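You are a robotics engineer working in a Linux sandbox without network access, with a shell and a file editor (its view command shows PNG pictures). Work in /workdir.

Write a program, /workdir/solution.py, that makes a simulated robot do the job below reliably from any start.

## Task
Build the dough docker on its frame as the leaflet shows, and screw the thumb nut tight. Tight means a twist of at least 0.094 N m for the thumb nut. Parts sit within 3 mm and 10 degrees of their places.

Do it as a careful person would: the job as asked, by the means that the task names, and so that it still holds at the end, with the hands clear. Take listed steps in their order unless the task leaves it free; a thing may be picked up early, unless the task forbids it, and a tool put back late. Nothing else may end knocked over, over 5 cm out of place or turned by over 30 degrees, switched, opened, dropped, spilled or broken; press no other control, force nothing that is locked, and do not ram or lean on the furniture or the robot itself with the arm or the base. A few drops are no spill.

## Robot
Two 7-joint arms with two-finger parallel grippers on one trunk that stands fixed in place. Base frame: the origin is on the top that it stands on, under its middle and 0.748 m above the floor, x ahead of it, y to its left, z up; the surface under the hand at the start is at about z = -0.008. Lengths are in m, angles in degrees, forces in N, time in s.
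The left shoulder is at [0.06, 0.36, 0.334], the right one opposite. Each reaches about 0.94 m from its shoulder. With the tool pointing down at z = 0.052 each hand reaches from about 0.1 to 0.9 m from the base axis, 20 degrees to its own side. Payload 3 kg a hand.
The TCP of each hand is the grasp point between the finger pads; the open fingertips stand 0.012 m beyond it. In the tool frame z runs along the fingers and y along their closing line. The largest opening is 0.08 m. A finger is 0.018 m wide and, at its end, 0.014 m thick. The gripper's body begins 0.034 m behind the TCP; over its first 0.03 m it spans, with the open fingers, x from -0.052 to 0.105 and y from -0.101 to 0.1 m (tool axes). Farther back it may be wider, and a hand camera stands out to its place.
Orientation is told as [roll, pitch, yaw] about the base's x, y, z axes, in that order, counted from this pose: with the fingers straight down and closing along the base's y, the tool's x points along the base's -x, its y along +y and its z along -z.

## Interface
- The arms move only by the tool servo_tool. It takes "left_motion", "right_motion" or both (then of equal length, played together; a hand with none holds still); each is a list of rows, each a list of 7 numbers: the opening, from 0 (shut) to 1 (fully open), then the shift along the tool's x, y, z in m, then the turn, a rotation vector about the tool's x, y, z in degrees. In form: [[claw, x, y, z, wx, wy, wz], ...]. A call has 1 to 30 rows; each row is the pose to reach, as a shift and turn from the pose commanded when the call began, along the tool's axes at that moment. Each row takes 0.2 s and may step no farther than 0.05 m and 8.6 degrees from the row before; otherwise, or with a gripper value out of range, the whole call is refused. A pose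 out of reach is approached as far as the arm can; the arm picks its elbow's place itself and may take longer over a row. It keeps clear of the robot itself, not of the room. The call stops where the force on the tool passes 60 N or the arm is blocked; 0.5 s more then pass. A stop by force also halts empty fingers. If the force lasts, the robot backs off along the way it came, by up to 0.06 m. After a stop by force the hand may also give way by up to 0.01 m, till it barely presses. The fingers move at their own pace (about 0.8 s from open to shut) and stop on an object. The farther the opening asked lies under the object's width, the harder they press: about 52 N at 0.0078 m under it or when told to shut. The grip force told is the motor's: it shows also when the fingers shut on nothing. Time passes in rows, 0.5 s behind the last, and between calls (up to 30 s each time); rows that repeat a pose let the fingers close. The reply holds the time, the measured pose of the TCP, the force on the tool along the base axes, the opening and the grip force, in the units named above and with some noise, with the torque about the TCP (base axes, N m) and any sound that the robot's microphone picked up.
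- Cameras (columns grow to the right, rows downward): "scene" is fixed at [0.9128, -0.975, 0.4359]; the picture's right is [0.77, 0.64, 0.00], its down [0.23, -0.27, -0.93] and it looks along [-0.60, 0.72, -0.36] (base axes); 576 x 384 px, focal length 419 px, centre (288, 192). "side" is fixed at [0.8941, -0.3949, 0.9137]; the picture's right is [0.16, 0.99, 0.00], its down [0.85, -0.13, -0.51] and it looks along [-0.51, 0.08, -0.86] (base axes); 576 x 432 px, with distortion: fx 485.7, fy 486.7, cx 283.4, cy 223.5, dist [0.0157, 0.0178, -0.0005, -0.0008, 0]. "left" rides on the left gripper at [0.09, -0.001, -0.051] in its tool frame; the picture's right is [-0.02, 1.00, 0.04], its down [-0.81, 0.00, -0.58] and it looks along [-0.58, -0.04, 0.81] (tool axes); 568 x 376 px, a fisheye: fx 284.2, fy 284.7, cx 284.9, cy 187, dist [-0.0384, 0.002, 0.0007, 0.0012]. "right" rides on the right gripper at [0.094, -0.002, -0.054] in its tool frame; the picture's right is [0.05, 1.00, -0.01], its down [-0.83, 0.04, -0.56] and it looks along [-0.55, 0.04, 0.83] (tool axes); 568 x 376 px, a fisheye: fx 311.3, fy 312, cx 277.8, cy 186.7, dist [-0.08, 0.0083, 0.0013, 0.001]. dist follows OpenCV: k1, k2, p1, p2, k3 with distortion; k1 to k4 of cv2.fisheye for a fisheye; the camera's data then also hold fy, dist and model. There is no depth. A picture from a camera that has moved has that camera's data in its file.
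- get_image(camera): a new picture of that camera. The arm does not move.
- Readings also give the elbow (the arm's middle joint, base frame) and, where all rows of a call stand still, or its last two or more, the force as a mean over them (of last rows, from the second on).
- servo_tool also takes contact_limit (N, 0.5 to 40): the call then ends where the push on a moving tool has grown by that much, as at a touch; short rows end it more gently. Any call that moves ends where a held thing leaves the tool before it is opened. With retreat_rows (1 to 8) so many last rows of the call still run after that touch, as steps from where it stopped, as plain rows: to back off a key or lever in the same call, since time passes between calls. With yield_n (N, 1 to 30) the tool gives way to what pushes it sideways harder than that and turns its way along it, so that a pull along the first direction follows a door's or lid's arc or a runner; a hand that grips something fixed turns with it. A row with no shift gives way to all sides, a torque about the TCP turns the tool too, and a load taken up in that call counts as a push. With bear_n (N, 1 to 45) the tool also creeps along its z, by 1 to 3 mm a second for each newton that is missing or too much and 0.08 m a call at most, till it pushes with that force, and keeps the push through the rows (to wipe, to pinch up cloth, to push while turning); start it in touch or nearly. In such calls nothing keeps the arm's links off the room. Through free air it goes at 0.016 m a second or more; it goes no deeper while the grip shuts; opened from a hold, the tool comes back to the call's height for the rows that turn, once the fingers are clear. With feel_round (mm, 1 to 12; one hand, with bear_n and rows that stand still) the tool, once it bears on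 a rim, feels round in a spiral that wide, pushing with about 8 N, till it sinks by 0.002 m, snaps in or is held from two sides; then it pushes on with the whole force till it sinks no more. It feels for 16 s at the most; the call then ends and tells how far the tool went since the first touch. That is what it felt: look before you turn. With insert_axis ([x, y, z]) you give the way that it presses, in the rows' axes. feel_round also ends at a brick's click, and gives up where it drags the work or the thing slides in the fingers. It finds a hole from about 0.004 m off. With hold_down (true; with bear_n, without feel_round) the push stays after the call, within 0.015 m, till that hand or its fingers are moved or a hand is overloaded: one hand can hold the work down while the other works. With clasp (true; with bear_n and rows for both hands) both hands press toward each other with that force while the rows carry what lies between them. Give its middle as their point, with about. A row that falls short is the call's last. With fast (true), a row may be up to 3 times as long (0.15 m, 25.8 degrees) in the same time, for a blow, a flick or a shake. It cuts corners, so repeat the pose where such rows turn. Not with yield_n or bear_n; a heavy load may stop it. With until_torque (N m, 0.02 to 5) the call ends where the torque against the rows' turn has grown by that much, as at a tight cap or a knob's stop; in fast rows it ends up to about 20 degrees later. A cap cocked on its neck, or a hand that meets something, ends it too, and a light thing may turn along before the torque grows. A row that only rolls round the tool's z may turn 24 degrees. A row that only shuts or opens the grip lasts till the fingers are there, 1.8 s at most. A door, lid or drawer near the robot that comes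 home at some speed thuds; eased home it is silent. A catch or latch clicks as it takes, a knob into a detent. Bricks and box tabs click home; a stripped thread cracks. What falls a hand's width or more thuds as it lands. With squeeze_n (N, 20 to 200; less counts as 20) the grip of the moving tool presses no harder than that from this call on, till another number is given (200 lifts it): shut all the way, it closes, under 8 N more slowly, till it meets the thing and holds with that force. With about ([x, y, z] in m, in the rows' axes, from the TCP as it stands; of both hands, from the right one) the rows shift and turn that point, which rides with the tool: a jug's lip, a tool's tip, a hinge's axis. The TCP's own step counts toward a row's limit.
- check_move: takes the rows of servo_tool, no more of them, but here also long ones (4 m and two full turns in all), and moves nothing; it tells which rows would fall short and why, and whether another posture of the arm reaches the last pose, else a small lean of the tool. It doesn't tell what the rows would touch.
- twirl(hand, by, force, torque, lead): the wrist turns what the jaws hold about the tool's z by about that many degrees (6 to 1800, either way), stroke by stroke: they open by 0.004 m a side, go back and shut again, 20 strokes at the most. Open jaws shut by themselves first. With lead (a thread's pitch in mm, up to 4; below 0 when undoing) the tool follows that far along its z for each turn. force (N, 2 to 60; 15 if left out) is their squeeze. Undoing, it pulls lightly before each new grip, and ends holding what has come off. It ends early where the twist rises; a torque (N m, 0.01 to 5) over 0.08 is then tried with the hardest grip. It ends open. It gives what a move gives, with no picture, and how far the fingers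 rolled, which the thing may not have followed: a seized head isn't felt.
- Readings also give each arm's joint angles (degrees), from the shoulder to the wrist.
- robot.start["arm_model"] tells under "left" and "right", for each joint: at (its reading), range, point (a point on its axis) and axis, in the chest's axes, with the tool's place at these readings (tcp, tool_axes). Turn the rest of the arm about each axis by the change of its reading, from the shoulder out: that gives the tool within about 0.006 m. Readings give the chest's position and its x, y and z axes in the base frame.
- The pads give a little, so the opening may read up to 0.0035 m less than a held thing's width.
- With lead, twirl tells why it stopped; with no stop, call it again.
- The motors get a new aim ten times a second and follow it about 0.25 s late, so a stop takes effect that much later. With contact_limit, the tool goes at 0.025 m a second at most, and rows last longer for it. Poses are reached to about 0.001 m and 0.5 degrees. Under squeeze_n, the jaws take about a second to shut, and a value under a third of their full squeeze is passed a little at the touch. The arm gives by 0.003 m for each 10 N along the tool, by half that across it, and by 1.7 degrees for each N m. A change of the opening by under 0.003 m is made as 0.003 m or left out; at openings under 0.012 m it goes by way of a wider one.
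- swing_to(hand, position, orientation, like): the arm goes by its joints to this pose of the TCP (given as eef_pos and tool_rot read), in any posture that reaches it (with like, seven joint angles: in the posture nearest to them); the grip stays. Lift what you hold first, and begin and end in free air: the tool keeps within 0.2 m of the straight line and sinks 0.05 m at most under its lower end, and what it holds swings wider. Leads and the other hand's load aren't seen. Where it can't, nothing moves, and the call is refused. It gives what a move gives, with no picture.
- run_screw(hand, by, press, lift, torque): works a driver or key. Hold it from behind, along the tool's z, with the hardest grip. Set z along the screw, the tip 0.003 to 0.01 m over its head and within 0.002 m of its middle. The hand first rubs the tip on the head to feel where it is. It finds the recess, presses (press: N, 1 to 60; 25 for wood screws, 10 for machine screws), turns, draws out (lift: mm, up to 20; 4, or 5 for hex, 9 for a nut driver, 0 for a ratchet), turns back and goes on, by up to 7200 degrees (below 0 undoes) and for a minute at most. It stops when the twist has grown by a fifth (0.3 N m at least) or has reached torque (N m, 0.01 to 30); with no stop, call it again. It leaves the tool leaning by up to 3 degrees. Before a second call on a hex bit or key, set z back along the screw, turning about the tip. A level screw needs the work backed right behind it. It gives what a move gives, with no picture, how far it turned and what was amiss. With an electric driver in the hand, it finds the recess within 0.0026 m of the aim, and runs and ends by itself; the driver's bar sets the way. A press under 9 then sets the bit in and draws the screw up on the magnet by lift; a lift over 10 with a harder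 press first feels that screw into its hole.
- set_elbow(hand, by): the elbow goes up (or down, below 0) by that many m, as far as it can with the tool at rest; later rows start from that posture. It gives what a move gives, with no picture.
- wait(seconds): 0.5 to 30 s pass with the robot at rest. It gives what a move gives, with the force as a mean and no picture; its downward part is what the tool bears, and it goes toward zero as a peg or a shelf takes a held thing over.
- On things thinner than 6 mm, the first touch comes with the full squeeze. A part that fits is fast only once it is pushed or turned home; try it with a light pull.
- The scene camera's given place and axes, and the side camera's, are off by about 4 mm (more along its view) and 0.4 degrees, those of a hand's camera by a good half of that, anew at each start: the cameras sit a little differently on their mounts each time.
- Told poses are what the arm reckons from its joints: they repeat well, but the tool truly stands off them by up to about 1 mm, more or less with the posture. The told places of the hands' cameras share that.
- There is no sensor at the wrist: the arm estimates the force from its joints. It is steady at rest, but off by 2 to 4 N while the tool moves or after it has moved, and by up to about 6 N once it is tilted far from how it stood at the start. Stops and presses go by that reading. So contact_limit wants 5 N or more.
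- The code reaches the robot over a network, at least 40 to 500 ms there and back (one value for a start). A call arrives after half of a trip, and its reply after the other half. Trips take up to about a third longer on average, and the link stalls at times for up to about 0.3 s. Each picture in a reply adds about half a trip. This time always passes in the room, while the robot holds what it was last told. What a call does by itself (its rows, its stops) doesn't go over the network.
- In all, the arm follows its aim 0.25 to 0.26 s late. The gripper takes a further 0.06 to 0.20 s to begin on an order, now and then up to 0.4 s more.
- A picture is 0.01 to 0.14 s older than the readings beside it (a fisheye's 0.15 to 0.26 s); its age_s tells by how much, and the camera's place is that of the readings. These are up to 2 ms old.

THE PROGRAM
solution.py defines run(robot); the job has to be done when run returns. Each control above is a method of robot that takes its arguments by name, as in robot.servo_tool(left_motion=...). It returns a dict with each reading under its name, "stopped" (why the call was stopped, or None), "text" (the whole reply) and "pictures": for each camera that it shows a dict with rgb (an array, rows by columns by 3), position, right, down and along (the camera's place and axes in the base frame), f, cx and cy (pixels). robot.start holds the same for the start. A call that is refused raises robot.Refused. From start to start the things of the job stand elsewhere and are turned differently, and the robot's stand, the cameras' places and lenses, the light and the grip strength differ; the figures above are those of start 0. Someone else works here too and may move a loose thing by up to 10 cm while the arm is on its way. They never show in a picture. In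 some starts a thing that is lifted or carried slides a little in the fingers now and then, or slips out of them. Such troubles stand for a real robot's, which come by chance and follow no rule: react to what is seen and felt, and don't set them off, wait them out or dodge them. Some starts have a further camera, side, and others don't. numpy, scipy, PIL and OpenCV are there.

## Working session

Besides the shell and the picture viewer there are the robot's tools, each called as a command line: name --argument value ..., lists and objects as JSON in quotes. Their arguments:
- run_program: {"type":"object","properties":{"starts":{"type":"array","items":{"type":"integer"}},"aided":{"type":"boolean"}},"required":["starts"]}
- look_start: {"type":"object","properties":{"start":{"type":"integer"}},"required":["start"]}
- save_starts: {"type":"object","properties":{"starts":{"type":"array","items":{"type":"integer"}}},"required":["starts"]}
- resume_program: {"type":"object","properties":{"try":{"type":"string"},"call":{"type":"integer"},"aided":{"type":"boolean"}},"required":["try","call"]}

Start 0 reads:
t: 0.0
left_eef_pos: [0.4812, -0.0625, 0.3714]
left_tool_rot: [0.0, 0.0, 0.0]
left_force: [0.0, 0.0, 0.0]
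left_ft_torque: [0.0, 0.0, 0.0]
left_grip_width: 0.08
left_finger_force: 0.0
left_joint angles: [41.4, 7.0, 3.8, 103.8, -0.5, 69.2, 45.4]
left_elbow: [0.1461, 0.2759, 0.638]
right_eef_pos: [0.3774, -0.4455, 0.3536]
right_tool_rot: [0.0, 0.0, 0.0]
right_force: [0.0, 0.0, 0.0]
right_ft_torque: [0.0, 0.0, 0.0]
right_grip_width: 0.08
right_finger_force: 0.1
right_joint angles: [-13.6, -41.3, -1.3, 153.0, -0.9, 68.3, -14.2]
right_elbow: [-0.0829, -0.327, 0.6261]
chest position: [-0.0, -0.0001, 0.3341]
chest axes: [[1.0, -0.0001, 0.0], [0.0001, 1.0, 0.0], [0.0, 0.0, 1.0]]
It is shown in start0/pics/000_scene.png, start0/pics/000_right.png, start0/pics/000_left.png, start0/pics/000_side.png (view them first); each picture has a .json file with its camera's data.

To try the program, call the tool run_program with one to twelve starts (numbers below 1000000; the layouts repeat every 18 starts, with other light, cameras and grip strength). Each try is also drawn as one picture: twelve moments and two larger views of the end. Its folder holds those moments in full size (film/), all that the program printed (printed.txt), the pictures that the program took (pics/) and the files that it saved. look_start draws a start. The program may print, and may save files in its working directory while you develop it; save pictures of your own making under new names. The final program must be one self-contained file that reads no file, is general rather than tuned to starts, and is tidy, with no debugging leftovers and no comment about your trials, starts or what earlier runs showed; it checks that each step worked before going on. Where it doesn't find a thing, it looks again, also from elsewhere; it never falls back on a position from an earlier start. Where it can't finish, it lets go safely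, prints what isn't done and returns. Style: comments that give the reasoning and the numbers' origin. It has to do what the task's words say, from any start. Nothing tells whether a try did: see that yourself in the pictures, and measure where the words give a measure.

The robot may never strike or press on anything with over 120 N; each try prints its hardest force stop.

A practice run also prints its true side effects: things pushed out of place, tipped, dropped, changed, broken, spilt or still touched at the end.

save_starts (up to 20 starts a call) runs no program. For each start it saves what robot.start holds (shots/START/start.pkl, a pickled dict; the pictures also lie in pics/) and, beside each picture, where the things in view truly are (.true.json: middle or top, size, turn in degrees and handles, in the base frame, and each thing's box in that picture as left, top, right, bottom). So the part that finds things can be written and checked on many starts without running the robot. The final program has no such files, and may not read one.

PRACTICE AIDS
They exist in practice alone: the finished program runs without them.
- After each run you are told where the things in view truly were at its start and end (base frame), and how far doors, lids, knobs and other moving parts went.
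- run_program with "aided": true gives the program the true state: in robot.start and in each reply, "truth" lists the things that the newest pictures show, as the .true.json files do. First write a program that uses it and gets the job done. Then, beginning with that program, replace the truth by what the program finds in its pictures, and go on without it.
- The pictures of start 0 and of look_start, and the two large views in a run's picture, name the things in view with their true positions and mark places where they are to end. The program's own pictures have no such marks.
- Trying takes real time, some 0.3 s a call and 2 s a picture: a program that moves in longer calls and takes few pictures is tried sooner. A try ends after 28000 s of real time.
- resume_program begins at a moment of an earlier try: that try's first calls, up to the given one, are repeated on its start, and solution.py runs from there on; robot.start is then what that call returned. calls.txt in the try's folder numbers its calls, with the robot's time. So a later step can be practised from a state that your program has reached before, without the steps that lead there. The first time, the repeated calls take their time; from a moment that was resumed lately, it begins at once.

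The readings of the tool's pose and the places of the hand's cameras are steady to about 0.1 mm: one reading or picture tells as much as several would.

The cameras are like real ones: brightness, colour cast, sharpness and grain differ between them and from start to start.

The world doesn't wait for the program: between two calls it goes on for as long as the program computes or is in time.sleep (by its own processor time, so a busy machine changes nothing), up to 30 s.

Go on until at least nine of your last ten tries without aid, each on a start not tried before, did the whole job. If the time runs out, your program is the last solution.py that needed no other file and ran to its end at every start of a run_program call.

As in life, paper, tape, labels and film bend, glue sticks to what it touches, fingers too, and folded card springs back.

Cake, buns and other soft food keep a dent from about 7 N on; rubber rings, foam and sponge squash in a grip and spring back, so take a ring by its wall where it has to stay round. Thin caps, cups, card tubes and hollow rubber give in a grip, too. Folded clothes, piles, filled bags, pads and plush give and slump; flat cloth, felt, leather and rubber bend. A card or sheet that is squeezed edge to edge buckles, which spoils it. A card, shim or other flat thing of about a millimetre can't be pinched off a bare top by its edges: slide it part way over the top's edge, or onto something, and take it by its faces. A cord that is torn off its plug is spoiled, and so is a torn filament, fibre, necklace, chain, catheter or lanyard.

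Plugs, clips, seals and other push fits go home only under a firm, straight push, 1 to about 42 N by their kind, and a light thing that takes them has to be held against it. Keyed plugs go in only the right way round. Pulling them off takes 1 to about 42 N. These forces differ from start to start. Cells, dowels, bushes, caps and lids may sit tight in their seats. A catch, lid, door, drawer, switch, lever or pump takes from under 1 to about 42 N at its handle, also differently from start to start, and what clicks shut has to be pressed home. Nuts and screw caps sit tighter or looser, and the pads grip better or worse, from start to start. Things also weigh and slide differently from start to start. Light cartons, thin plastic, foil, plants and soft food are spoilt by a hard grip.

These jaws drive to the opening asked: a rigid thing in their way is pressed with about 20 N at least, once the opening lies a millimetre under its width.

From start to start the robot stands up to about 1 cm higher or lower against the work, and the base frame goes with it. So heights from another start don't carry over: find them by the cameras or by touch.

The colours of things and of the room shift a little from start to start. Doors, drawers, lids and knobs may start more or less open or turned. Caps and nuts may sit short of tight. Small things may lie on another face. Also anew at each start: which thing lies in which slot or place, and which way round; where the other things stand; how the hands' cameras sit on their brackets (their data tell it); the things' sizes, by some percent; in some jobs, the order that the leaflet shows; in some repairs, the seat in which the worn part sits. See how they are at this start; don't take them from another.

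```bash
cd /workdir; ls -laR . | head -50; cat start0/pics/*.json
```

```text
.:
total 16
drwxr-xr-x  4 agent agent 4096 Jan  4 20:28 .
drwxr-xr-x 22 root  root  4096 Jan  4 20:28 ..
drwxr-xr-x  2 agent agent 4096 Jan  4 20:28 pics
drwxr-xr-x  3 agent agent 4096 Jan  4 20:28 start0

./pics:
total 8
drwxr-xr-x 2 agent agent 4096 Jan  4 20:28 .
drwxr-xr-x 4 agent agent 4096 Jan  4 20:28 ..

./start0:
total 12
drwxr-xr-x 3 agent agent 4096 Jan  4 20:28 .
drwxr-xr-x 4 agent agent 4096 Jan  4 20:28 ..
drwxr-xr-x 2 agent agent 4096 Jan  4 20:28 pics

./start0/pics:
total 1376
drwxr-xr-x 2 agent agent   4096 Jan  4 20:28 .
drwxr-xr-x 3 agent agent   4096 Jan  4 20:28 ..
-rw-r--r-- 1 agent agent    275 Jan  1  1970 000_left.json
-rw-r--r-- 1 agent agent 317163 Jan  1  1970 000_left.png
-rw-r--r-- 1 agent agent    272 Jan  1  1970 000_right.json
-rw-r--r-- 1 agent agent 292463 Jan  1  1970 000_right.png
-rw-r--r-- 1 agent agent    195 Jan  1  1970 000_scene.json
-rw-r--r-- 1 agent agent 381227 Jan  1  1970 000_scene.png
-rw-r--r-- 1 agent agent    277 Jan  1  1970 000_side.json
-rw-r--r-- 1 agent agent 384510 Jan  1  1970 000_side.png
{"position": [0.3909, -0.0634, 0.4225], "right": [0.0207, 0.9991, -0.0375], "down": [0.8139, 0.0049, 0.5809], "along": [0.5806, -0.0425, -0.8131], "f": 284.2, "cx": 284.9, "cy": 187.0, "fy": 284.7, "dist": [-0.0384, 0.002, 0.0007, 0.0012], "model": "fisheye", "age_s": 0.253}{"position": [0.2838, -0.4472, 0.4069], "right": [-0.0554, 0.9985, 0.0079], "down": [0.8305, 0.0417, 0.5555], "along": [0.5543, 0.0372, -0.8315], "f": 311.3, "cx": 277.8, "cy": 186.7, "fy": 312.0, "dist": [-0.08, 0.0083, 0.0013, 0.001], "model": "fisheye", "age_s": 0.225}{"position": [0.9128, -0.975, 0.4359], "right": [0.7674, 0.6412, 0.0], "down": [0.2288, -0.2739, -0.9342], "along":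 [-0.599, 0.7168, -0.3569], "f": 419.3, "cx": 288.0, "cy": 192.0, "age_s": 0.12}{"position": [0.8941, -0.3949, 0.9137], "right": [0.1554, 0.9879, 0.0], "down": [0.8482, -0.1334, -0.5125], "along": [-0.5063, 0.0796, -0.8587], "f": 485.7, "cx": 283.4, "cy": 223.5, "fy": 486.7, "dist": [0.0157, 0.0178, -0.0005, -0.0008, 0], "model": "radial", "age_s": 0.099}
```

View /workdir/start0/pics/000_scene.png

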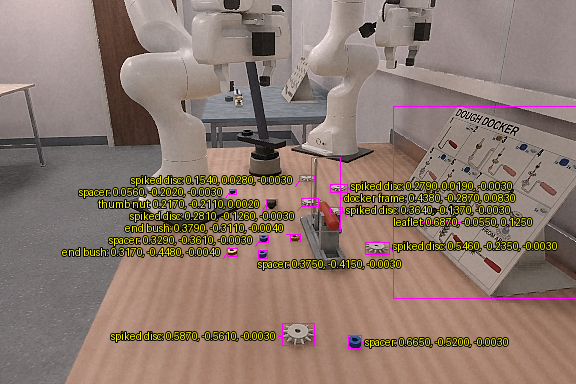

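View /workdir/start0/pics/000_right.png

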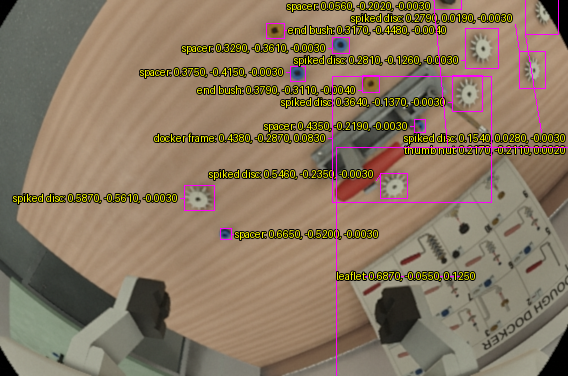

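View /workdir/start0/pics/000_left.png

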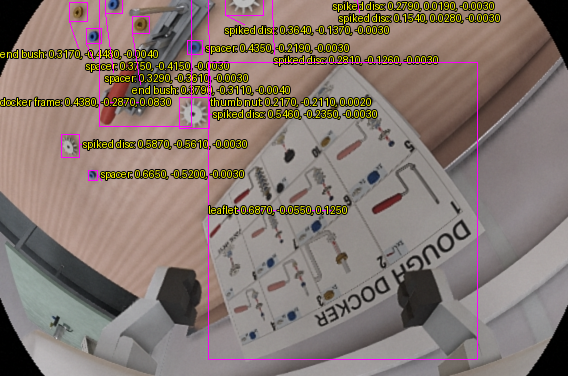

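View /workdir/start0/pics/000_side.png

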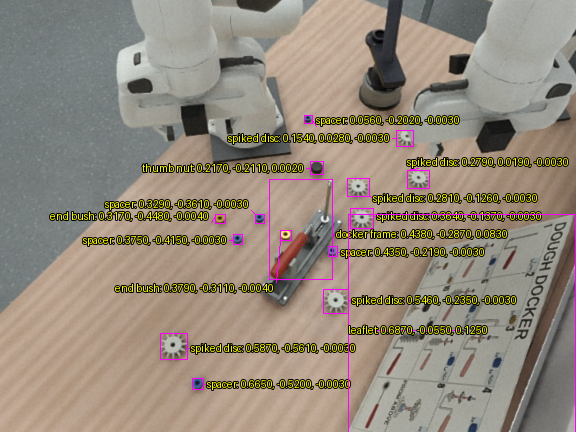

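save_starts --starts '[0,1,2,3,4,5,6,7,8,9,10,11,12,13,14,15,16,17]'

```text
shots/0: start.pkl, pics/000_scene.true.json, pics/000_right.true.json, pics/000_left.true.json, pics/000_side.true.json
shots/1: start.pkl, pics/000_scene.true.json, pics/000_right.true.json, pics/000_left.true.json, pics/000_side.true.json
shots/2: start.pkl, pics/000_scene.true.json, pics/000_right.true.json, pics/000_left.true.json, pics/000_side.true.json
shots/3: start.pkl, pics/000_scene.true.json, pics/000_right.true.json, pics/000_left.true.json, pics/000_side.true.json
shots/4: start.pkl, pics/000_scene.true.json, pics/000_right.true.json, pics/000_left.true.json, pics/000_side.true.json
shots/5: start.pkl, pics/000_scene.true.json, pics/000_right.true.json, pics/000_left.true.json, pics/000_side.true.json
shots/6: start.pkl, pics/000_scene.true.json, pics/000_right.true.json, pics/000_left.true.json, pics/000_side.true.json
shots/7: start.pkl, pics/000_scene.true.json, pics/000_right.true.json, pics/000_left.true.json, pics/000_side.true.json
shots/8: start.pkl, pics/000_scene.true.json, pics/000_right.true.json, pics/000_left.true.json, pics/000_side.true.json
shots/9: start.pkl, pics/000_scene.true.json, pics/000_right.true.json, pics/000_left.true.json, pics/000_side.true.json
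shots/10: start.pkl, pics/000_scene.true.json, pics/000_right.true.json, pics/000_left.true.json, pics/000_side.true.json
shots/11: start.pkl, pics/000_scene.true.json, pics/000_right.true.json, pics/000_left.true.json, pics/000_side.true.json
shots/12: start.pkl, pics/000_scene.true.json, pics/000_right.true.json, pics/000_left.true.json, pics/000_side.true.json
shots/13: start.pkl, pics/000_scene.true.json, pics/000_right.true.json, pics/000_left.true.json, pics/000_side.true.json
shots/14: start.pkl, pics/000_scene.true.json, pics/000_right.true.json, pics/000_left.true.json, pics/000_side.true.json
shots/15: start.pkl, pics/000_scene.true.json, pics/000_right.true.json, pics/000_left.true.json, pics/000_side.true.json
shots/16: start.pkl, pics/000_scene.true.json, pics/000_right.true.json, pics/000_left.true.json, pics/000_side.true.json
shots/17: start.pkl, pics/000_scene.true.json, pics/000_right.true.json, pics/000_left.true.json, pics/000_side.true.json
```

```bash
cd /workdir; nproc; free -g; python3 -c "import cv2, scipy, numpy, sys; print(cv2.__version__, scipy.__version__, numpy.__version__, sys.version)"; pip list 2>/dev/null
```

```text
2
               total        used        free      shared  buff/cache   available
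Mem:               3           0           3           0           0           3
Swap:              0           0           0
4.12.0 1.16.1 2.3.5 3.13.15 (main, Aug  5 2026, 12:25:43) [GCC 15.3.0]
```

```bash
cd /workdir; ls shots/0 shots/0/pics; cat shots/0/pics/000_side.true.json; python3 -c "
import pickle
d=pickle.load(open('shots/0/start.pkl','rb'))
for k,v in d.items():
    if k=='pictures':
        for c,p in v.items(): print(c,{a:(b if a!='rgb' else b.shape) for a,b in p.items()})
    else: print(k,':',v)
"
```

```text
shots/0:
pics
start.pkl

shots/0/pics:
000_left.json
000_left.png
000_left.true.json
000_right.json
000_right.png
000_right.true.json
000_scene.json
000_scene.png
000_scene.true.json
000_side.json
000_side.png
000_side.true.json
{"time_s": 0.0, "things": [{"name": "end bush", "centre": [0.317, -0.448, -0.004], "size": [0.022, 0.021, 0.008], "yaw": 95.0, "tilt": 0, "foot_top_z": [-0.008, -0.001], "box": [215, 214, 225, 223]}, {"name": "spiked disc", "centre": [0.587, -0.561, -0.003], "size": [0.051, 0.051, 0.011], "yaw": 28.0, "tilt": 0, "foot_top_z": [-0.008, 0.002], "box": [160, 333, 187, 359]}, {"name": "spacer", "centre": [0.435, -0.219, -0.003], "size": [0.019, 0.018, 0.01], "yaw": 34.0, "tilt": 0, "foot_top_z": [-0.008, 0.001], "box": [328, 246, 337, 256]}, {"name": "spiked disc", "centre": [0.279, 0.019, -0.003], "size": [0.051, 0.051, 0.011], "yaw": -107.0, "tilt": 0, "foot_top_z": [-0.008, 0.002], "box": [407, 170, 429, 188]}, {"name": "spacer", "centre": [0.056, -0.202, -0.003], "size": [0.019, 0.018, 0.01], "yaw": -129.0, "tilt": 0, "foot_top_z": [-0.008, 0.001], "box": [304, 115, 312, 123]}, {"name": "spiked disc", "centre": [0.154, 0.028, -0.003], "size": [0.051, 0.051, 0.011], "yaw": -106.0, "tilt": 0, "foot_top_z": [-0.008, 0.002],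 "box": [396, 130, 413, 146]}, {"name": "spacer", "centre": [0.375, -0.415, -0.003], "size": [0.019, 0.018, 0.01], "yaw": 46.0, "tilt": 0, "foot_top_z": [-0.008, 0.001], "box": [233, 234, 242, 244]}, {"name": "spiked disc", "centre": [0.546, -0.235, -0.003], "size": [0.051, 0.051, 0.011], "yaw": -8.0, "tilt": 0, "foot_top_z": [-0.008, 0.002], "box": [323, 289, 348, 313]}, {"name": "spacer", "centre": [0.329, -0.361, -0.003], "size": [0.019, 0.018, 0.01], "yaw": -158.0, "tilt": 0, "foot_top_z": [-0.008, 0.001], "box": [255, 214, 264, 223]}, {"name": "spiked disc", "centre": [0.364, -0.137, -0.003], "size": [0.051, 0.051, 0.011], "yaw": 54.0, "tilt": 0, "foot_top_z": [-0.008, 0.002], "box": [350, 208, 373, 228]}, {"name": "spacer", "centre": [0.665, -0.52, -0.003], "size": [0.019, 0.018, 0.01], "yaw": -127.0, "tilt": 0, "foot_top_z": [-0.008, 0.001], "box": [192, 378, 203, 389]}, {"name": "spiked disc", "centre": [0.281, -0.126, -0.003], "size": [0.051, 0.051, 0.011], "yaw": -72.0, "tilt": 0, "foot_top_z": [-0.008, 0.002], "box": [347, 178, 369, 196]}, {"name": "end bush", "centre": [0.379, -0.311, -0.004], "size": [0.022, 0.021, 0.008], "yaw": -104.0, "tilt": 0, "foot_top_z": [-0.008, -0.001], "box": [280, 230, 291, 240]}, {"name": "thumb nut", "centre": [0.217, -0.211, 0.002], "size": [0.029, 0.029, 0.021], "yaw": -175.0, "tilt": 0, "foot_top_z": [-0.008, 0.013], "box": [310, 161, 323, 174]}, {"name": "docker frame", "centre": [0.438, -0.287, 0.083], "size": [0.205, 0.025, 0.162], "yaw": -43.0, "tilt": 0, "foot_top_z": [0.002, 0.164], "box": [269, 179, 332, 279]}, {"name": "leaflet", "centre": [0.687, -0.055, 0.125], "size": [0.423, 0.194, 0.267], "yaw": -40.0, "tilt": 0, "foot_top_z": [-0.008, 0.259], "box": [348, 214, 575, 449]}]}stopped : None
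text : t: 0.0
left_eef_pos: [0.4812, -0.0625, 0.3714]
left_tool_rot: [0.0, 0.0, 0.0]
left_force: [0.0, 0.0, 0.0]
left_ft_torque: [0.0, 0.0, 0.0]
left_grip_width: 0.08
left_finger_force: 0.0
left_joint angles: [41.4, 7.0, 3.8, 103.8, -0.5, 69.2, 45.4]
left_elbow: [0.1461, 0.2759, 0.638]
right_eef_pos: [0.3774, -0.4455, 0.3536]
right_tool_rot: [0.0, 0.0, 0.0]
right_force: [0.0, 0.0, 0.0]
right_ft_torque: [0.0, 0.0, 0.0]
right_grip_width: 0.08
right_finger_force: 0.1
right_joint angles: [-13.6, -41.3, -1.3, 153.0, -0.9, 68.3, -14.2]
right_elbow: [-0.0829, -0.327, 0.6261]
chest position: [-0.0, -0.0001, 0.3341]
chest axes: [[1.0, -0.0001, 0.0], [0.0001, 1.0, 0.0], [0.0, 0.0, 1.0]]
t : 0.0
left_eef_pos : [0.4812, -0.0625, 0.3714]
left_tool_rot : [0.0, 0.0, 0.0]
left_force : [0.0, 0.0, 0.0]
left_ft_torque : [0.0, 0.0, 0.0]
left_grip_width : 0.08
left_finger_force : 0.0
left_joint angles : [41.4, 7.0, 3.8, 103.8, -0.5, 69.2, 45.4]
left_elbow : [0.1461, 0.2759, 0.638]
right_eef_pos : [0.3774, -0.4455, 0.3536]
right_tool_rot : [0.0, 0.0, 0.0]
right_force : [0.0, 0.0, 0.0]
right_ft_torque : [0.0, 0.0, 0.0]
right_grip_width : 0.08
right_finger_force : 0.1
right_joint angles : [-13.6, -41.3, -1.3, 153.0, -0.9, 68.3, -14.2]
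right_elbow : [-0.0829, -0.327, 0.6261]
chest position : [-0.0, -0.0001, 0.3341]
chest axes : [[1.0, -0.0001, 0.0], [0.0001, 1.0, 0.0], [0.0, 0.0, 1.0]]
scene {'position': array([ 0.9128, -0.975 ,  0.4359]), 'right': array([0.7674, 0.6412, 0.    ]), 'down': array([ 0.2288, -0.2739, -0.9342]), 'along': array([-0.599 ,  0.7168, -0.3569]), 'f': 419.3, 'cx': 288.0, 'cy': 192.0, 'age_s': 0.12, 'rgb': (384, 576, 3)}
right {'position': array([ 0.2838, -0.4472,  0.4069]), 'right': array([-0.0554,  0.9985,  0.0079]), 'down': array([0.8305, 0.0417, 0.5555]), 'along': array([ 0.5543,  0.0372, -0.8315]), 'f': 311.3, 'cx': 277.8, 'cy': 186.7, 'fy': 312.0, 'dist': array([-0.08  ,  0.0083,  0.0013,  0.001 ]), 'model': 'fisheye', 'age_s': 0.225, 'rgb': (376, 568, 3)}
left {'position': array([ 0.3909, -0.0634,  0.4225]), 'right': array([ 0.0207,  0.9991, -0.0375]), 'down': array([0.8139, 0.0049, 0.5809]), 'along': array([ 0.5806, -0.0425, -0.8131]), 'f': 284.2, 'cx': 284.9, 'cy': 187.0, 'fy': 284.7, 'dist': array([-0.0384,  0.002 ,  0.0007,  0.0012]), 'model': 'fisheye', 'age_s': 0.253, 'rgb': (376, 568, 3)}
side {'position': array([ 0.8941, -0.3949,  0.9137]), 'right': array([0.1554, 0.9879, 0.    ]), 'down': array([ 0.8482, -0.1334, -0.5125]), 'along': array([-0.5063,  0.0796, -0.8587]), 'f': 485.7, 'cx': 283.4, 'cy': 223.5, 'fy': 486.7, 'dist': array([ 0.0157,  0.0178, -0.0005, -0.0008,  0.    ]), 'model': 'radial', 'age_s': 0.099, 'rgb': (432, 576, 3)}
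arm_model : {'left': {'at': [41.43, 6.98, 3.84, 103.82, -0.5, 69.21, 45.41], 'range': [[-164.0, 164.0], [-99.0, 99.0], [-164.0, 164.0], [6.0, 174.0], [-164.0, 164.0], [-33.0, 179.0], [-209.0, 119.0]], 'point': [[0.06, 0.36, 0.0], [0.06, 0.36, 0.0], [0.0888, 0.3346, 0.3137], [0.1464, 0.2764, 0.3037], [0.4195, 0.0003, 0.2445], [0.4195, 0.0003, 0.2445], [0.4812, -0.0623, 0.1375]], 'axis': [[0.0, 0.0, -1.0], [0.6617, 0.7498, 0.0], [-0.0911, 0.0804, -0.9926], [0.71, 0.7041, -0.0081], [-0.6562, 0.6659, 0.3549], [0.7122, 0.7019, 0.0], [0.0, 0.0001, 1.0]], 'slides': [False, False, False, False, False, False, False], 'tcp': [0.4812, -0.0624, 0.0375], 'tool_axes': [[-1.0, 0.0001, 0.0], [0.0001, 1.0, -0.0001], [0.0, -0.0001, -1.0]]}, 'right': {'at': [-13.62, -41.34, -1.27, 153.01, -0.88, 68.3, -14.24], 'range': [[-164.0, 164.0], [-99.0, 99.0], [-164.0, 164.0], [6.0, 174.0], [-164.0, 164.0], [-33.0, 179.0], [-209.0, 119.0]], 'point': [[0.06, -0.36, 0.0], [0.06, -0.36, 0.0], [-0.1429, -0.3109, 0.2373], [-0.0831, -0.3272, 0.2918], [0.292, -0.4237, 0.2266], [0.292, -0.4237, 0.2266], [0.3773, -0.4454, 0.1196]], 'axis': [[0.0, 0.0, 1.0], [0.2355, 0.9719, 0.0], [-0.6419, 0.1555, 0.7508], [0.2516, 0.9677, 0.0147], [0.9007, -0.2286, -0.3694], [0.2461, 0.9692, 0.0004], [0.0004, 0.0003, -1.0]], 'slides': [False, False, False, False, False, False, False], 'tcp': [0.3774, -0.4453, 0.0196], 'tool_axes': [[-1.0, 0.0002, -0.0004], [0.0002, 1.0, 0.0003], [0.0004, 0.0003, -1.0]]}}
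```

```bash
cd /workdir; mkdir -p dev view; cat > dev/mont.py <<'E'
import pickle, cv2, numpy as np, json, glob
for cam in ['scene','side']:
  for g in range(3):
    ims=[]
    for s in range(g*6,g*6+6):
        d=pickle.load(open(f'shots/{s}/start.pkl','rb'))
        im=d['pictures'][cam]['rgb'][:,:,::-1].copy()
        cv2.putText(im,str(s),(5,25),0,0.8,(0,255,255),2)
        ims.append(cv2.resize(im,(576,400)))
    cv2.imwrite(f'view/{cam}{g}.png',np.vstack([np.hstack(ims[:3]),np.hstack(ims[3:])]))
for s in range(18):
    d=pickle.load(open(f'shots/{s}/start.pkl','rb'))
    th={}
    for f in glob.glob(f'shots/{s}/pics/*.true.json'):
        for t in json.load(open(f))['things']:
            th[(t['name'],tuple(t['centre']))]=t
    print('==',s,d['left_eef_pos'],d['right_eef_pos'],d['left_tool_rot'],d['right_tool_rot'],d['chest position'],{c:(p['rgb'].shape[:2],p['f'],p.get('model'),p['position'].round(2).tolist()) for c,p in d['pictures'].items()})
    names=sorted(set(k[0] for k in th))
    for n in names:
        L=[t for k,t in th.items() if k[0]==n]
        print('  ',n,len(L),L[0]['size'],L[0]['foot_top_z'],[ (t['centre'][0],t['centre'][1])+((t['tilt'],) if t['tilt'] else ()) for t in L], L[0]['yaw'])
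E
python3 dev/mont.py
```

```text
== 0 [0.4812, -0.0625, 0.3714] [0.3774, -0.4455, 0.3536] [0.0, 0.0, 0.0] [0.0, 0.0, 0.0] [-0.0, -0.0001, 0.3341] {'scene': ((384, 576), 419.3, None, [0.91, -0.98, 0.44]), 'right': ((376, 568), 311.3, 'fisheye', [0.28, -0.45, 0.41]), 'left': ((376, 568), 284.2, 'fisheye', [0.39, -0.06, 0.42]), 'side': ((432, 576), 485.7, 'radial', [0.89, -0.39, 0.91])}
   docker frame 1 [0.205, 0.025, 0.162] [0.002, 0.164] [(0.438, -0.287)] -43.0
   end bush 2 [0.022, 0.021, 0.008] [-0.008, -0.001] [(0.317, -0.448), (0.379, -0.311)] 95.0
   leaflet 1 [0.423, 0.194, 0.267] [-0.008, 0.259] [(0.687, -0.055)] -40.0
   spacer 5 [0.019, 0.018, 0.01] [-0.008, 0.001] [(0.435, -0.219), (0.056, -0.202), (0.375, -0.415), (0.329, -0.361), (0.665, -0.52)] 34.0
   spiked disc 6 [0.051, 0.051, 0.011] [-0.008, 0.002] [(0.587, -0.561), (0.279, 0.019), (0.154, 0.028), (0.546, -0.235), (0.364, -0.137), (0.281, -0.126)] 28.0
   thumb nut 1 [0.029, 0.029, 0.021] [-0.008, 0.013] [(0.217, -0.211)] -175.0
== 1 [0.3784, 0.4998, 0.4019] [0.5947, 0.0158, 0.3265] [0.0, 0.0, 0.1] [-0.1, 0.1, 0.1] [-0.0001, 0.0, 0.3339] {'scene': ((384, 576), 457.4, None, [1.08, 0.9, 0.38]), 'right': ((376, 568), 291.8, 'fisheye', [0.51, 0.02, 0.37]), 'left': ((376, 568), 316.4, 'fisheye', [0.3, 0.5, 0.45]), 'side': ((432, 576), 581.5, 'radial', [0.86, 1.06, 1.12])}
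   docker frame 1 [0.21, 0.026, 0.166] [0.008, 0.174] [(0.337, 0.117)] -141.0
   end bush 2 [0.023, 0.022, 0.008] [-0.002, 0.006] [(0.175, 0.117), (0.446, 0.07)] -106.0
   leaflet 1 [0.419, 0.192, 0.265] [-0.002, 0.262] [(0.525, -0.121)] -150.0
   spacer 5 [0.02, 0.019, 0.01] [-0.002, 0.008] [(0.313, 0.014), (0.103, 0.168), (0.246, -0.014), (0.293, 0.332), (0.248, 0.248)] -180.0
   spiked disc 6 [0.052, 0.052, 0.011] [-0.002, 0.009] [(0.725, 0.427), (0.519, 0.343), (0.53, 0.244), (0.661, 0.165), (0.466, 0.458), (0.316, 0.253)] -64.0
   thumb nut 1 [0.03, 0.03, 0.021] [-0.002, 0.019] [(0.579, 0.321)] -76.0
== 2 [0.5181, 0.0185, 0.3207] [0.4233, -0.3823, 0.4137] [0.0, 0.0, 0.0] [0.0, 0.0, 0.0] [-0.0, 0.0001, 0.3339] {'scene': ((384, 576), 442.1, None, [0.23, -1.0, 0.52]), 'right': ((376, 568), 297.7, 'fisheye', [0.33, -0.39, 0.46]), 'left': ((376, 568), 300.8, 'fisheye', [0.43, 0.02, 0.37]), 'side': ((432, 576), 471.8, 'radial', [0.77, -0.64, 0.85])}
   docker frame 1 [0.205, 0.025, 0.162] [0.007, 0.169] [(0.399, -0.259)] -86.0
   end bush 2 [0.022, 0.021, 0.008] [-0.003, 0.005] [(0.329, -0.065), (0.564, -0.155)] -99.0
   leaflet 1 [0.403, 0.185, 0.255] [-0.003, 0.251] [(0.715, -0.21)] -81.0
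   spacer 5 [0.019, 0.018, 0.01] [-0.003, 0.006] [(0.455, -0.154), (0.494, -0.43), (0.333, -0.487), (0.259, -0.269), (0.336, -0.436)] 7.0
   spiked disc 6 [0.051, 0.051, 0.011] [-0.003, 0.007] [(0.273, -0.19), (0.441, 0.189), (0.118, -0.063), (0.451, -0.035), (0.533, -0.264), (0.265, -0.445)] -95.0
   thumb nut 1 [0.029, 0.029, 0.021] [-0.003, 0.018] [(0.517, 0.078)] 137.0
== 3 [0.4014, 0.4348, 0.3741] [0.5354, 0.0359, 0.3656] [0.0, 0.1, 0.0] [0.0, 0.0, 0.0] [0.0001, 0.0001, 0.3339] {'scene': ((384, 576), 463.7, None, [0.88, 1.01, 0.36]), 'right': ((376, 568), 308.1, 'fisheye', [0.45, 0.03, 0.42]), 'left': ((376, 568), 295.3, 'fisheye', [0.31, 0.43, 0.43]), 'side': ((432, 576), 461.7, 'radial', [-0.16, 0.07, 0.86])}
   docker frame 1 [0.209, 0.026, 0.165] [0.006, 0.171] [(0.362, 0.139)] -138.0
   end bush 2 [0.023, 0.021, 0.008] [-0.005, 0.003] [(0.218, 0.135), (0.275, 0.01)] 149.0
   leaflet 1 [0.389, 0.179, 0.246] [-0.005, 0.241] [(0.61, -0.101)] -141.0
   spacer 5 [0.02, 0.019, 0.01] [-0.005, 0.005] [(0.367, 0.244), (0.373, 0.058), (0.408, 0.103), (0.299, 0.224), (0.109, 0.135)] -59.0
   spiked disc 6 [0.052, 0.052, 0.011] [-0.005, 0.006] [(0.645, 0.457), (0.683, 0.282), (0.54, 0.26), (0.58, 0.178), (0.333, 0.323), (0.431, 0.426)] -118.0
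   thumb nut 1 [0.029, 0.029, 0.021] [-0.005, 0.016] [(0.182, 0.186)] 114.0
== 4 [0.5515, 0.0487, 0.3154] [0.4736, -0.4295, 0.4064] [0.0, 0.0, 0.0] [0.0, -0.1, 0.0] [-0.0002, -0.0001, 0.3341] {'scene': ((384, 576), 526.7, None, [-0.51, 0.2, 0.43]), 'right': ((376, 568), 302.3, 'fisheye', [0.38, -0.42, 0.46]), 'left': ((376, 568), 301.9, 'fisheye', [0.46, 0.05, 0.36]), 'side': ((432, 576), 575.8, 'radial', [0.51, -0.98, 0.7])}
   docker frame 1 [0.214, 0.026, 0.169] [0.004, 0.173] [(0.41, -0.194)] -49.0
   end bush 2 [0.023, 0.022, 0.008] [-0.006, 0.002] [(0.451, -0.083), (0.489, -0.137)] 6.0
   leaflet 1 [0.418, 0.192, 0.264] [-0.006, 0.258] [(0.63, 0.081)] -48.0
   spacer 5 [0.02, 0.019, 0.01] [-0.006, 0.004] [(0.547, -0.264), (0.713, -0.251), (0.262, -0.062), (0.194, -0.249), (0.568, -0.094)] 86.0
   spiked disc 6 [0.053, 0.053, 0.011] [-0.006, 0.005] [(0.184, 0.006), (0.124, -0.188), (0.121, -0.08), (0.367, -0.025), (0.279, 0.144), (0.496, -0.363)] 31.0
   thumb nut 1 [0.03, 0.03, 0.022] [-0.006, 0.015] [(0.306, -0.232)] -21.0
== 5 [0.4492, 0.4998, 0.3496] [0.4825, 0.0534, 0.4087] [-0.1, -0.1, 0.1] [0.0, 0.0, 0.0] [0.0001, 0.0, 0.3337] {'scene': ((384, 576), 448.9, None, [0.43, 1.1, 0.56]), 'right': ((376, 568), 302.6, 'fisheye', [0.4, 0.05, 0.46]), 'left': ((376, 568), 310.9, 'fisheye', [0.36, 0.5, 0.4]), 'side': ((432, 576), 581.5, 'radial', [0.27, 1.72, 1.01])}
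   docker frame 1 [0.222, 0.027, 0.176] [0.003, 0.179] [(0.321, 0.148)] -133.0
   end bush 2 [0.024, 0.023, 0.008] [-0.008, 0.0] [(0.223, 0.008), (0.485, 0.183)] 17.0
   leaflet 1 [0.431, 0.198, 0.272] [-0.008, 0.264] [(0.565, -0.042)] -131.0
   spacer 5 [0.021, 0.02, 0.01] [-0.008, 0.002] [(0.337, 0.251), (0.307, 0.035), (0.436, 0.175), (0.217, 0.289), (0.288, 0.346)] 37.0
   spiked disc 6 [0.055, 0.055, 0.011] [-0.008, 0.004] [(0.586, 0.461), (0.487, 0.392), (0.38, 0.358), (0.457, 0.08), (0.469, 0.491), (0.186, 0.169)] 179.0
   thumb nut 1 [0.031, 0.031, 0.023] [-0.008, 0.015] [(0.388, 0.046)] -55.0
== 6 [0.4779, -0.0845, 0.348] [0.4309, -0.4995, 0.3641] [-0.1, 0.0, 0.0] [0.0, 0.0, -0.1] [-0.0, -0.0, 0.3341] {'scene': ((384, 576), 478.0, None, [0.63, -0.98, 0.52]), 'right': ((376, 568), 297.8, 'fisheye', [0.34, -0.5, 0.41]), 'left': ((376, 568), 313.7, 'fisheye', [0.38, -0.09, 0.4]), 'side': ((432, 576), 489.7, 'radial', [-0.39, 0.24, 0.65])}
   docker frame 1 [0.217, 0.026, 0.171] [0.005, 0.176] [(0.399, -0.226)] -45.0
   end bush 2 [0.023, 0.022, 0.008] [-0.006, 0.002] [(0.383, -0.454), (0.44, -0.198)] 99.0
   leaflet 1 [0.423, 0.194, 0.267] [-0.006, 0.261] [(0.658, -0.019)] -49.0
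   spacer 5 [0.02, 0.019, 0.01] [-0.006, 0.004] [(0.312, -0.329), (0.461, -0.086), (0.589, -0.328), (0.566, -0.192), (0.521, -0.167)] 130.0
   spiked disc 6 [0.054, 0.054, 0.011] [-0.006, 0.005] [(0.174, 0.102), (0.315, -0.08), (0.143, -0.025), (0.255, -0.413), (0.24, -0.102), (0.189, -0.225)] 66.0
   thumb nut 1 [0.03, 0.03, 0.022] [-0.006, 0.016] [(0.585, -0.246)] -158.0
== 7 [0.431, 0.5325, 0.3948] [0.5493, 0.0626, 0.3317] [0.0, 0.0, 0.1] [0.0, 0.0, 0.0] [-0.0001, -0.0, 0.334] {'scene': ((384, 576), 478.3, None, [0.04, 0.13, 1.07]), 'right': ((376, 568), 309.6, 'fisheye', [0.46, 0.06, 0.38]), 'left': ((376, 568), 284.9, 'fisheye', [0.35, 0.53, 0.44]), 'side': ((432, 576), 605.1, 'radial', [0.21, 1.38, 0.87])}
   docker frame 1 [0.199, 0.024, 0.157] [0.001, 0.159] [(0.392, 0.247)] -96.0
   end bush 2 [0.022, 0.02, 0.007] [-0.009, -0.001] [(0.431, -0.022), (0.332, 0.371)] -165.0
   leaflet 1 [0.441, 0.202, 0.279] [-0.009, 0.27] [(0.715, 0.373)] -97.0
   spacer 5 [0.019, 0.018, 0.009] [-0.009, 0.001] [(0.28, -0.037), (0.373, -0.056), (0.376, 0.059), (0.487, 0.176), (0.291, 0.07)] -90.0
   spiked disc 6 [0.049, 0.049, 0.01] [-0.009, 0.002] [(0.239, 0.538), (0.261, 0.649), (0.271, 0.444), (0.505, 0.434), (0.526, 0.285), (0.462, 0.588)] -101.0
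   thumb nut 1 [0.028, 0.028, 0.02] [-0.009, 0.011] [(0.252, 0.289)] 9.0
== 8 [0.4344, 0.4407, 0.4167] [0.5511, -0.0121, 0.323] [0.0, 0.0, -0.1] [0.0, 0.0, 0.0] [0.0, -0.0, 0.334] {'scene': ((384, 576), 485.8, None, [0.85, 1.0, 0.41]), 'right': ((376, 568), 307.6, 'fisheye', [0.46, -0.02, 0.37]), 'left': ((376, 568), 310.6, 'fisheye', [0.35, 0.44, 0.47]), 'side': ((432, 576), 587.3, 'radial', [-0.52, -0.17, 0.97])}
   docker frame 1 [0.199, 0.024, 0.157] [0.007, 0.164] [(0.363, 0.125)] -141.0
   end bush 2 [0.021, 0.02, 0.007] [-0.003, 0.005] [(0.432, 0.37), (0.263, 0.038)] -96.0
   leaflet 1 [0.423, 0.194, 0.267] [-0.003, 0.265] [(0.632, -0.068)] -139.0
   spacer 5 [0.019, 0.018, 0.009] [-0.003, 0.007] [(0.209, 0.026), (0.577, 0.323), (0.314, 0.017), (0.018, 0.144), (0.332, -0.035)] 125.0
   spiked disc 6 [0.049, 0.049, 0.01] [-0.003, 0.008] [(0.765, 0.302), (0.657, 0.245), (0.467, 0.054), (0.184, 0.178), (0.409, 0.004), (0.466, 0.45)] 68.0
   thumb nut 1 [0.028, 0.028, 0.02] [-0.003, 0.018] [(0.378, 0.263)] -163.0
== 9 [0.6199, -0.0121, 0.3468] [0.3599, -0.4221, 0.3606] [-0.1, -0.1, 0.0] [-0.1, 0.0, 0.0] [-0.0, 0.0, 0.3341] {'scene': ((384, 576), 432.5, None, [0.71, -1.12, 0.41]), 'right': ((376, 568), 299.6, 'fisheye', [0.27, -0.42, 0.41]), 'left': ((376, 568), 287.4, 'fisheye', [0.53, -0.02, 0.4]), 'side': ((432, 576), 461.7, 'radial', [-0.21, -0.08, 0.84])}
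   docker frame 1 [0.21, 0.026, 0.166] [0.001, 0.167] [(0.5, -0.294)] -49.0
   end bush 2 [0.023, 0.022, 0.008] [-0.009, -0.001] [(0.575, -0.257), (0.651, -0.343)] -153.0
   leaflet 1 [0.437, 0.2, 0.276] [-0.009, 0.267] [(0.738, -0.058)] -47.0
   spacer 5 [0.02, 0.019, 0.01] [-0.009, 0.0] [(0.696, -0.343), (0.649, -0.41), (0.418, -0.296), (0.495, -0.097), (0.564, -0.143)] 91.0
   spiked disc 6 [0.052, 0.052, 0.011] [-0.009, 0.001] [(0.284, -0.108), (0.189, 0.024), (0.402, -0.112), (0.409, 0.031), (0.691, -0.56), (0.285, -0.284)] -93.0
   thumb nut 1 [0.03, 0.03, 0.021] [-0.009, 0.012] [(0.457, -0.408)] -63.0
== 10 [0.5128, 0.199, 0.3975] [0.5147, -0.316, 0.3696] [0.0, 0.0, 0.0] [0.0, 0.0, 0.0] [0.0, 0.0, 0.334] {'scene': ((384, 576), 440.3, None, [0.94, -0.69, 0.33]), 'right': ((376, 568), 303.3, 'fisheye', [0.43, -0.32, 0.42]), 'left': ((376, 568), 285.4, 'fisheye', [0.42, 0.2, 0.45]), 'side': ((432, 576), 599.1, 'radial', [0.71, -0.99, 0.9])}
   docker frame 1 [0.2, 0.024, 0.158] [0.001, 0.159] [(0.347, -0.112)] -47.0
   end bush 2 [0.022, 0.021, 0.007] [-0.009, -0.002] [(0.631, -0.223), (0.226, -0.09)] -17.0
   leaflet 1 [0.393, 0.18, 0.248] [-0.009, 0.239] [(0.632, 0.048)] -36.0
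   spacer 5 [0.019, 0.018, 0.009] [-0.009, 0.0] [(0.423, -0.067), (0.349, -0.36), (0.348, 0.022), (0.388, 0.072), (0.37, -0.274)] -44.0
   spiked disc 6 [0.049, 0.049, 0.01] [-0.009, 0.001] [(0.161, 0.105), (0.096, 0.172), (0.144, -0.01), (0.47, -0.128), (0.46, -0.018), (0.302, -0.152)] -129.0
   thumb nut 1 [0.028, 0.028, 0.02] [-0.009, 0.011] [(0.453, -0.346)] -22.0
== 11 [0.4826, -0.0517, 0.3598] [0.3729, -0.4176, 0.4246] [0.1, 0.0, 0.1] [0.0, 0.0, 0.0] [-0.0001, 0.0001, 0.3342] {'scene': ((384, 576), 520.2, None, [0.76, -1.16, 0.37]), 'right': ((376, 568), 293.2, 'fisheye', [0.28, -0.41, 0.48]), 'left': ((376, 568), 284.5, 'fisheye', [0.39, -0.05, 0.41]), 'side': ((432, 576), 587.3, 'radial', [0.69, -0.88, 0.9])}
   docker frame 1 [0.215, 0.026, 0.17] [0.008, 0.178] [(0.5, -0.248)] -39.0
   end bush 2 [0.023, 0.022, 0.008] [-0.003, 0.006] [(0.454, -0.474), (0.21, 0.029)] 73.0
   leaflet 1 [0.41, 0.188, 0.259] [-0.003, 0.256] [(0.688, 0.048)] -41.0
   spacer 5 [0.02, 0.019, 0.01] [-0.003, 0.008] [(0.541, -0.06), (0.73, -0.339), (0.356, -0.203), (0.832, -0.297), (0.698, -0.183)] 146.0
   spiked disc 6 [0.053, 0.053, 0.011] [-0.003, 0.009] [(0.57, -0.134), (0.349, -0.081), (0.645, -0.393), (0.631, -0.272), (0.52, -0.415), (0.237, -0.142)] 130.0
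   thumb nut 1 [0.03, 0.03, 0.022] [-0.003, 0.019] [(0.458, -0.095)] 24.0
== 12 [0.5836, -0.0407, 0.3221] [0.3279, -0.4102, 0.4111] [0.0, 0.0, 0.0] [0.1, 0.1, 0.0] [-0.0001, -0.0001, 0.3339] {'scene': ((384, 576), 455.3, None, [0.71, -1.08, 0.47]), 'right': ((376, 568), 312.1, 'fisheye', [0.23, -0.41, 0.47]), 'left': ((376, 568), 282.9, 'fisheye', [0.5, -0.04, 0.38]), 'side': ((432, 576), 433.2, 'radial', [1.01, -0.5, 0.76])}
   docker frame 1 [0.206, 0.025, 0.163] [0.008, 0.17] [(0.416, -0.311)] -50.0
   end bush 2 [0.022, 0.021, 0.008] [-0.003, 0.005] [(0.253, -0.247), (0.2, -0.074)] 2.0
   leaflet 1 [0.397, 0.182, 0.251] [-0.003, 0.248] [(0.627, -0.02)] -49.0
   spacer 5 [0.019, 0.018, 0.01] [-0.003, 0.007] [(0.558, -0.48), (0.535, -0.359), (0.474, -0.108), (0.416, -0.077), (0.318, -0.163)] 31.0
   spiked disc 6 [0.051, 0.051, 0.011] [-0.003, 0.008] [(0.139, 0.0), (0.052, -0.204), (0.633, -0.473), (0.495, -0.241), (0.281, -0.343), (0.66, -0.379)] 120.0
   thumb nut 1 [0.029, 0.029, 0.021] [-0.003, 0.018] [(0.425, -0.181)] -86.0
== 13 [0.5623, -0.0734, 0.3429] [0.2814, -0.4337, 0.4175] [0.0, 0.0, 0.0] [0.0, 0.1, 0.0] [-0.0001, 0.0002, 0.3339] {'scene': ((384, 576), 480.3, None, [0.18, -1.09, 0.5]), 'right': ((376, 568), 316.1, 'fisheye', [0.19, -0.44, 0.47]), 'left': ((376, 568), 304.9, 'fisheye', [0.48, -0.07, 0.39]), 'side': ((432, 576), 453.7, 'radial', [-0.13, 0.26, 0.79])}
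   docker frame 1 [0.213, 0.026, 0.169] [0.01, 0.179] [(0.353, -0.376)] -88.0
   end bush 2 [0.023, 0.022, 0.008] [-0.001, 0.007] [(0.499, -0.382), (0.41, -0.41)] -177.0
   leaflet 1 [0.393, 0.18, 0.248] [-0.001, 0.248] [(0.68, -0.336)] -78.0
   spacer 5 [0.02, 0.019, 0.01] [-0.001, 0.009] [(0.234, -0.382), (0.506, -0.552), (0.271, -0.449), (0.491, -0.451), (0.348, -0.516)] -32.0
   spiked disc 6 [0.053, 0.053, 0.011] [-0.001, 0.01] [(0.307, -0.082), (0.225, 0.014), (0.227, -0.247), (0.483, -0.002), (0.435, -0.2), (0.42, -0.111)] 27.0
   thumb nut 1 [0.03, 0.03, 0.022] [-0.001, 0.021] [(0.451, -0.279)] 168.0
== 14 [0.3753, 0.4352, 0.409] [0.5943, 0.0036, 0.325] [0.0, 0.0, 0.1] [0.0, 0.0, 0.1] [0.0, 0.0001, 0.334] {'scene': ((384, 576), 527.5, None, [0.89, 1.31, 0.69]), 'right': ((376, 568), 311.9, 'fisheye', [0.51, 0.0, 0.38]), 'left': ((376, 568), 287.3, 'fisheye', [0.29, 0.44, 0.46]), 'side': ((432, 576), 451.7, 'radial', [0.08, -0.22, 0.89])}
   docker frame 1 [0.211, 0.026, 0.167] [0.007, 0.174] [(0.406, 0.217)] -136.0
   end bush 2 [0.023, 0.022, 0.008] [-0.004, 0.004] [(0.209, 0.183), (0.066, 0.105)] 177.0
   leaflet 1 [0.418, 0.192, 0.264] [-0.004, 0.26] [(0.671, 0.011)] -142.0
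   spacer 5 [0.02, 0.019, 0.01] [-0.004, 0.006] [(0.521, 0.399), (0.643, 0.441), (0.441, 0.107), (0.238, 0.131), (0.292, 0.086)] 177.0
   spiked disc 6 [0.052, 0.052, 0.011] [-0.004, 0.007] [(0.583, 0.191), (0.56, 0.523), (0.504, 0.211), (0.251, -0.034), (0.291, 0.464), (0.313, 0.368)] -86.0
   thumb nut 1 [0.03, 0.03, 0.021] [-0.004, 0.017] [(0.478, 0.063)] -80.0
== 15 [0.4811, -0.0594, 0.4015] [0.3655, -0.439, 0.3518] [0.0, 0.1, 0.0] [0.0, 0.1, -0.2] [-0.0001, 0.0001, 0.3341] {'scene': ((384, 576), 527.5, None, [0.86, -1.38, 0.52]), 'right': ((376, 568), 306.5, 'fisheye', [0.28, -0.43, 0.4]), 'left': ((376, 568), 304.0, 'fisheye', [0.39, -0.06, 0.45]), 'side': ((432, 576), 605.1, 'radial', [0.47, -1.21, 1.06])}
   docker frame 1 [0.202, 0.025, 0.16] [0.01, 0.17] [(0.454, -0.261)] -46.0
   end bush 2 [0.022, 0.021, 0.008] [0.0, 0.008] [(0.414, -0.494), (0.596, -0.305)] 68.0
   leaflet 1 [0.413, 0.189, 0.261] [0.0, 0.261] [(0.617, 0.028)] -45.0
   spacer 5 [0.019, 0.018, 0.01] [0.0, 0.01] [(0.42, -0.319), (0.167, -0.202), (0.272, -0.434), (0.618, -0.198), (0.264, -0.279)] 154.0
   spiked disc 6 [0.05, 0.05, 0.01] [0.0, 0.01] [(0.109, -0.054), (0.476, -0.196), (0.336, -0.267), (0.446, -0.094), (0.637, -0.4), (0.217, -0.132)] 154.0
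   thumb nut 1 [0.029, 0.029, 0.021] [0.0, 0.021] [(0.412, -0.371)] -19.0
== 16 [0.5412, 0.023, 0.391] [0.3174, -0.4081, 0.354] [0.0, 0.0, 0.0] [0.0, 0.0, 0.0] [0.0, 0.0, 0.3341] {'scene': ((384, 576), 435.8, None, [0.67, -0.88, 0.57]), 'right': ((376, 568), 287.7, 'fisheye', [0.23, -0.4, 0.41]), 'left': ((376, 568), 308.4, 'fisheye', [0.46, 0.02, 0.44]), 'side': ((432, 576), 493.7, 'radial', [-0.29, 0.07, 0.87])}
   docker frame 1 [0.201, 0.025, 0.159] [0.003, 0.162] [(0.401, -0.23)] -47.0
   end bush 2 [0.022, 0.021, 0.008] [-0.007, 0.001] [(0.476, -0.444), (0.385, -0.065)] -35.0
   leaflet 1 [0.392, 0.18, 0.248] [-0.007, 0.241] [(0.616, -0.033)] -51.0
   spacer 5 [0.019, 0.018, 0.009] [-0.007, 0.003] [(0.324, -0.459), (0.342, -0.495), (0.47, -0.153), (0.231, -0.178), (0.338, -0.39)] -139.0
   spiked disc 6 [0.05, 0.05, 0.01] [-0.007, 0.004] [(0.067, -0.174), (0.334, 0.135), (0.232, -0.285), (0.169, -0.179), (0.307, -0.295), (0.06, 0.083)] 65.0
   thumb nut 1 [0.028, 0.028, 0.02] [-0.007, 0.014] [(0.534, -0.207)] 48.0
== 17 [0.6259, -0.0113, 0.3648] [0.4008, -0.4156, 0.381] [0.0, 0.0, 0.0] [0.0, 0.0, 0.0] [0.0002, -0.0002, 0.3339] {'scene': ((384, 576), 444.4, None, [0.78, -0.92, 0.51]), 'right': ((376, 568), 293.9, 'fisheye', [0.31, -0.42, 0.43]), 'left': ((376, 568), 304.6, 'fisheye', [0.54, -0.01, 0.41]), 'side': ((432, 576), 575.8, 'radial', [0.44, -1.09, 1.05])}
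   docker frame 1 [0.215, 0.026, 0.17] [0.005, 0.175] [(0.463, -0.223)] -39.0
   end bush 2 [0.023, 0.022, 0.008] [-0.006, 0.002] [(0.595, -0.143), (0.558, -0.324)] 83.0
   leaflet 1 [0.396, 0.181, 0.25] [-0.006, 0.244] [(0.664, 0.037)] -48.0
   spacer 5 [0.02, 0.019, 0.01] [-0.006, 0.004] [(0.44, -0.44), (0.646, -0.39), (0.427, -0.138), (0.473, -0.401), (0.707, -0.296)] -106.0
   spiked disc 6 [0.053, 0.053, 0.011] [-0.006, 0.005] [(0.217, 0.017), (0.351, -0.105), (0.146, -0.106), (0.462, -0.055), (0.317, -0.26), (0.194, -0.349)] -38.0
   thumb nut 1 [0.03, 0.03, 0.022] [-0.006, 0.016] [(0.563, -0.195)] -3.0
```

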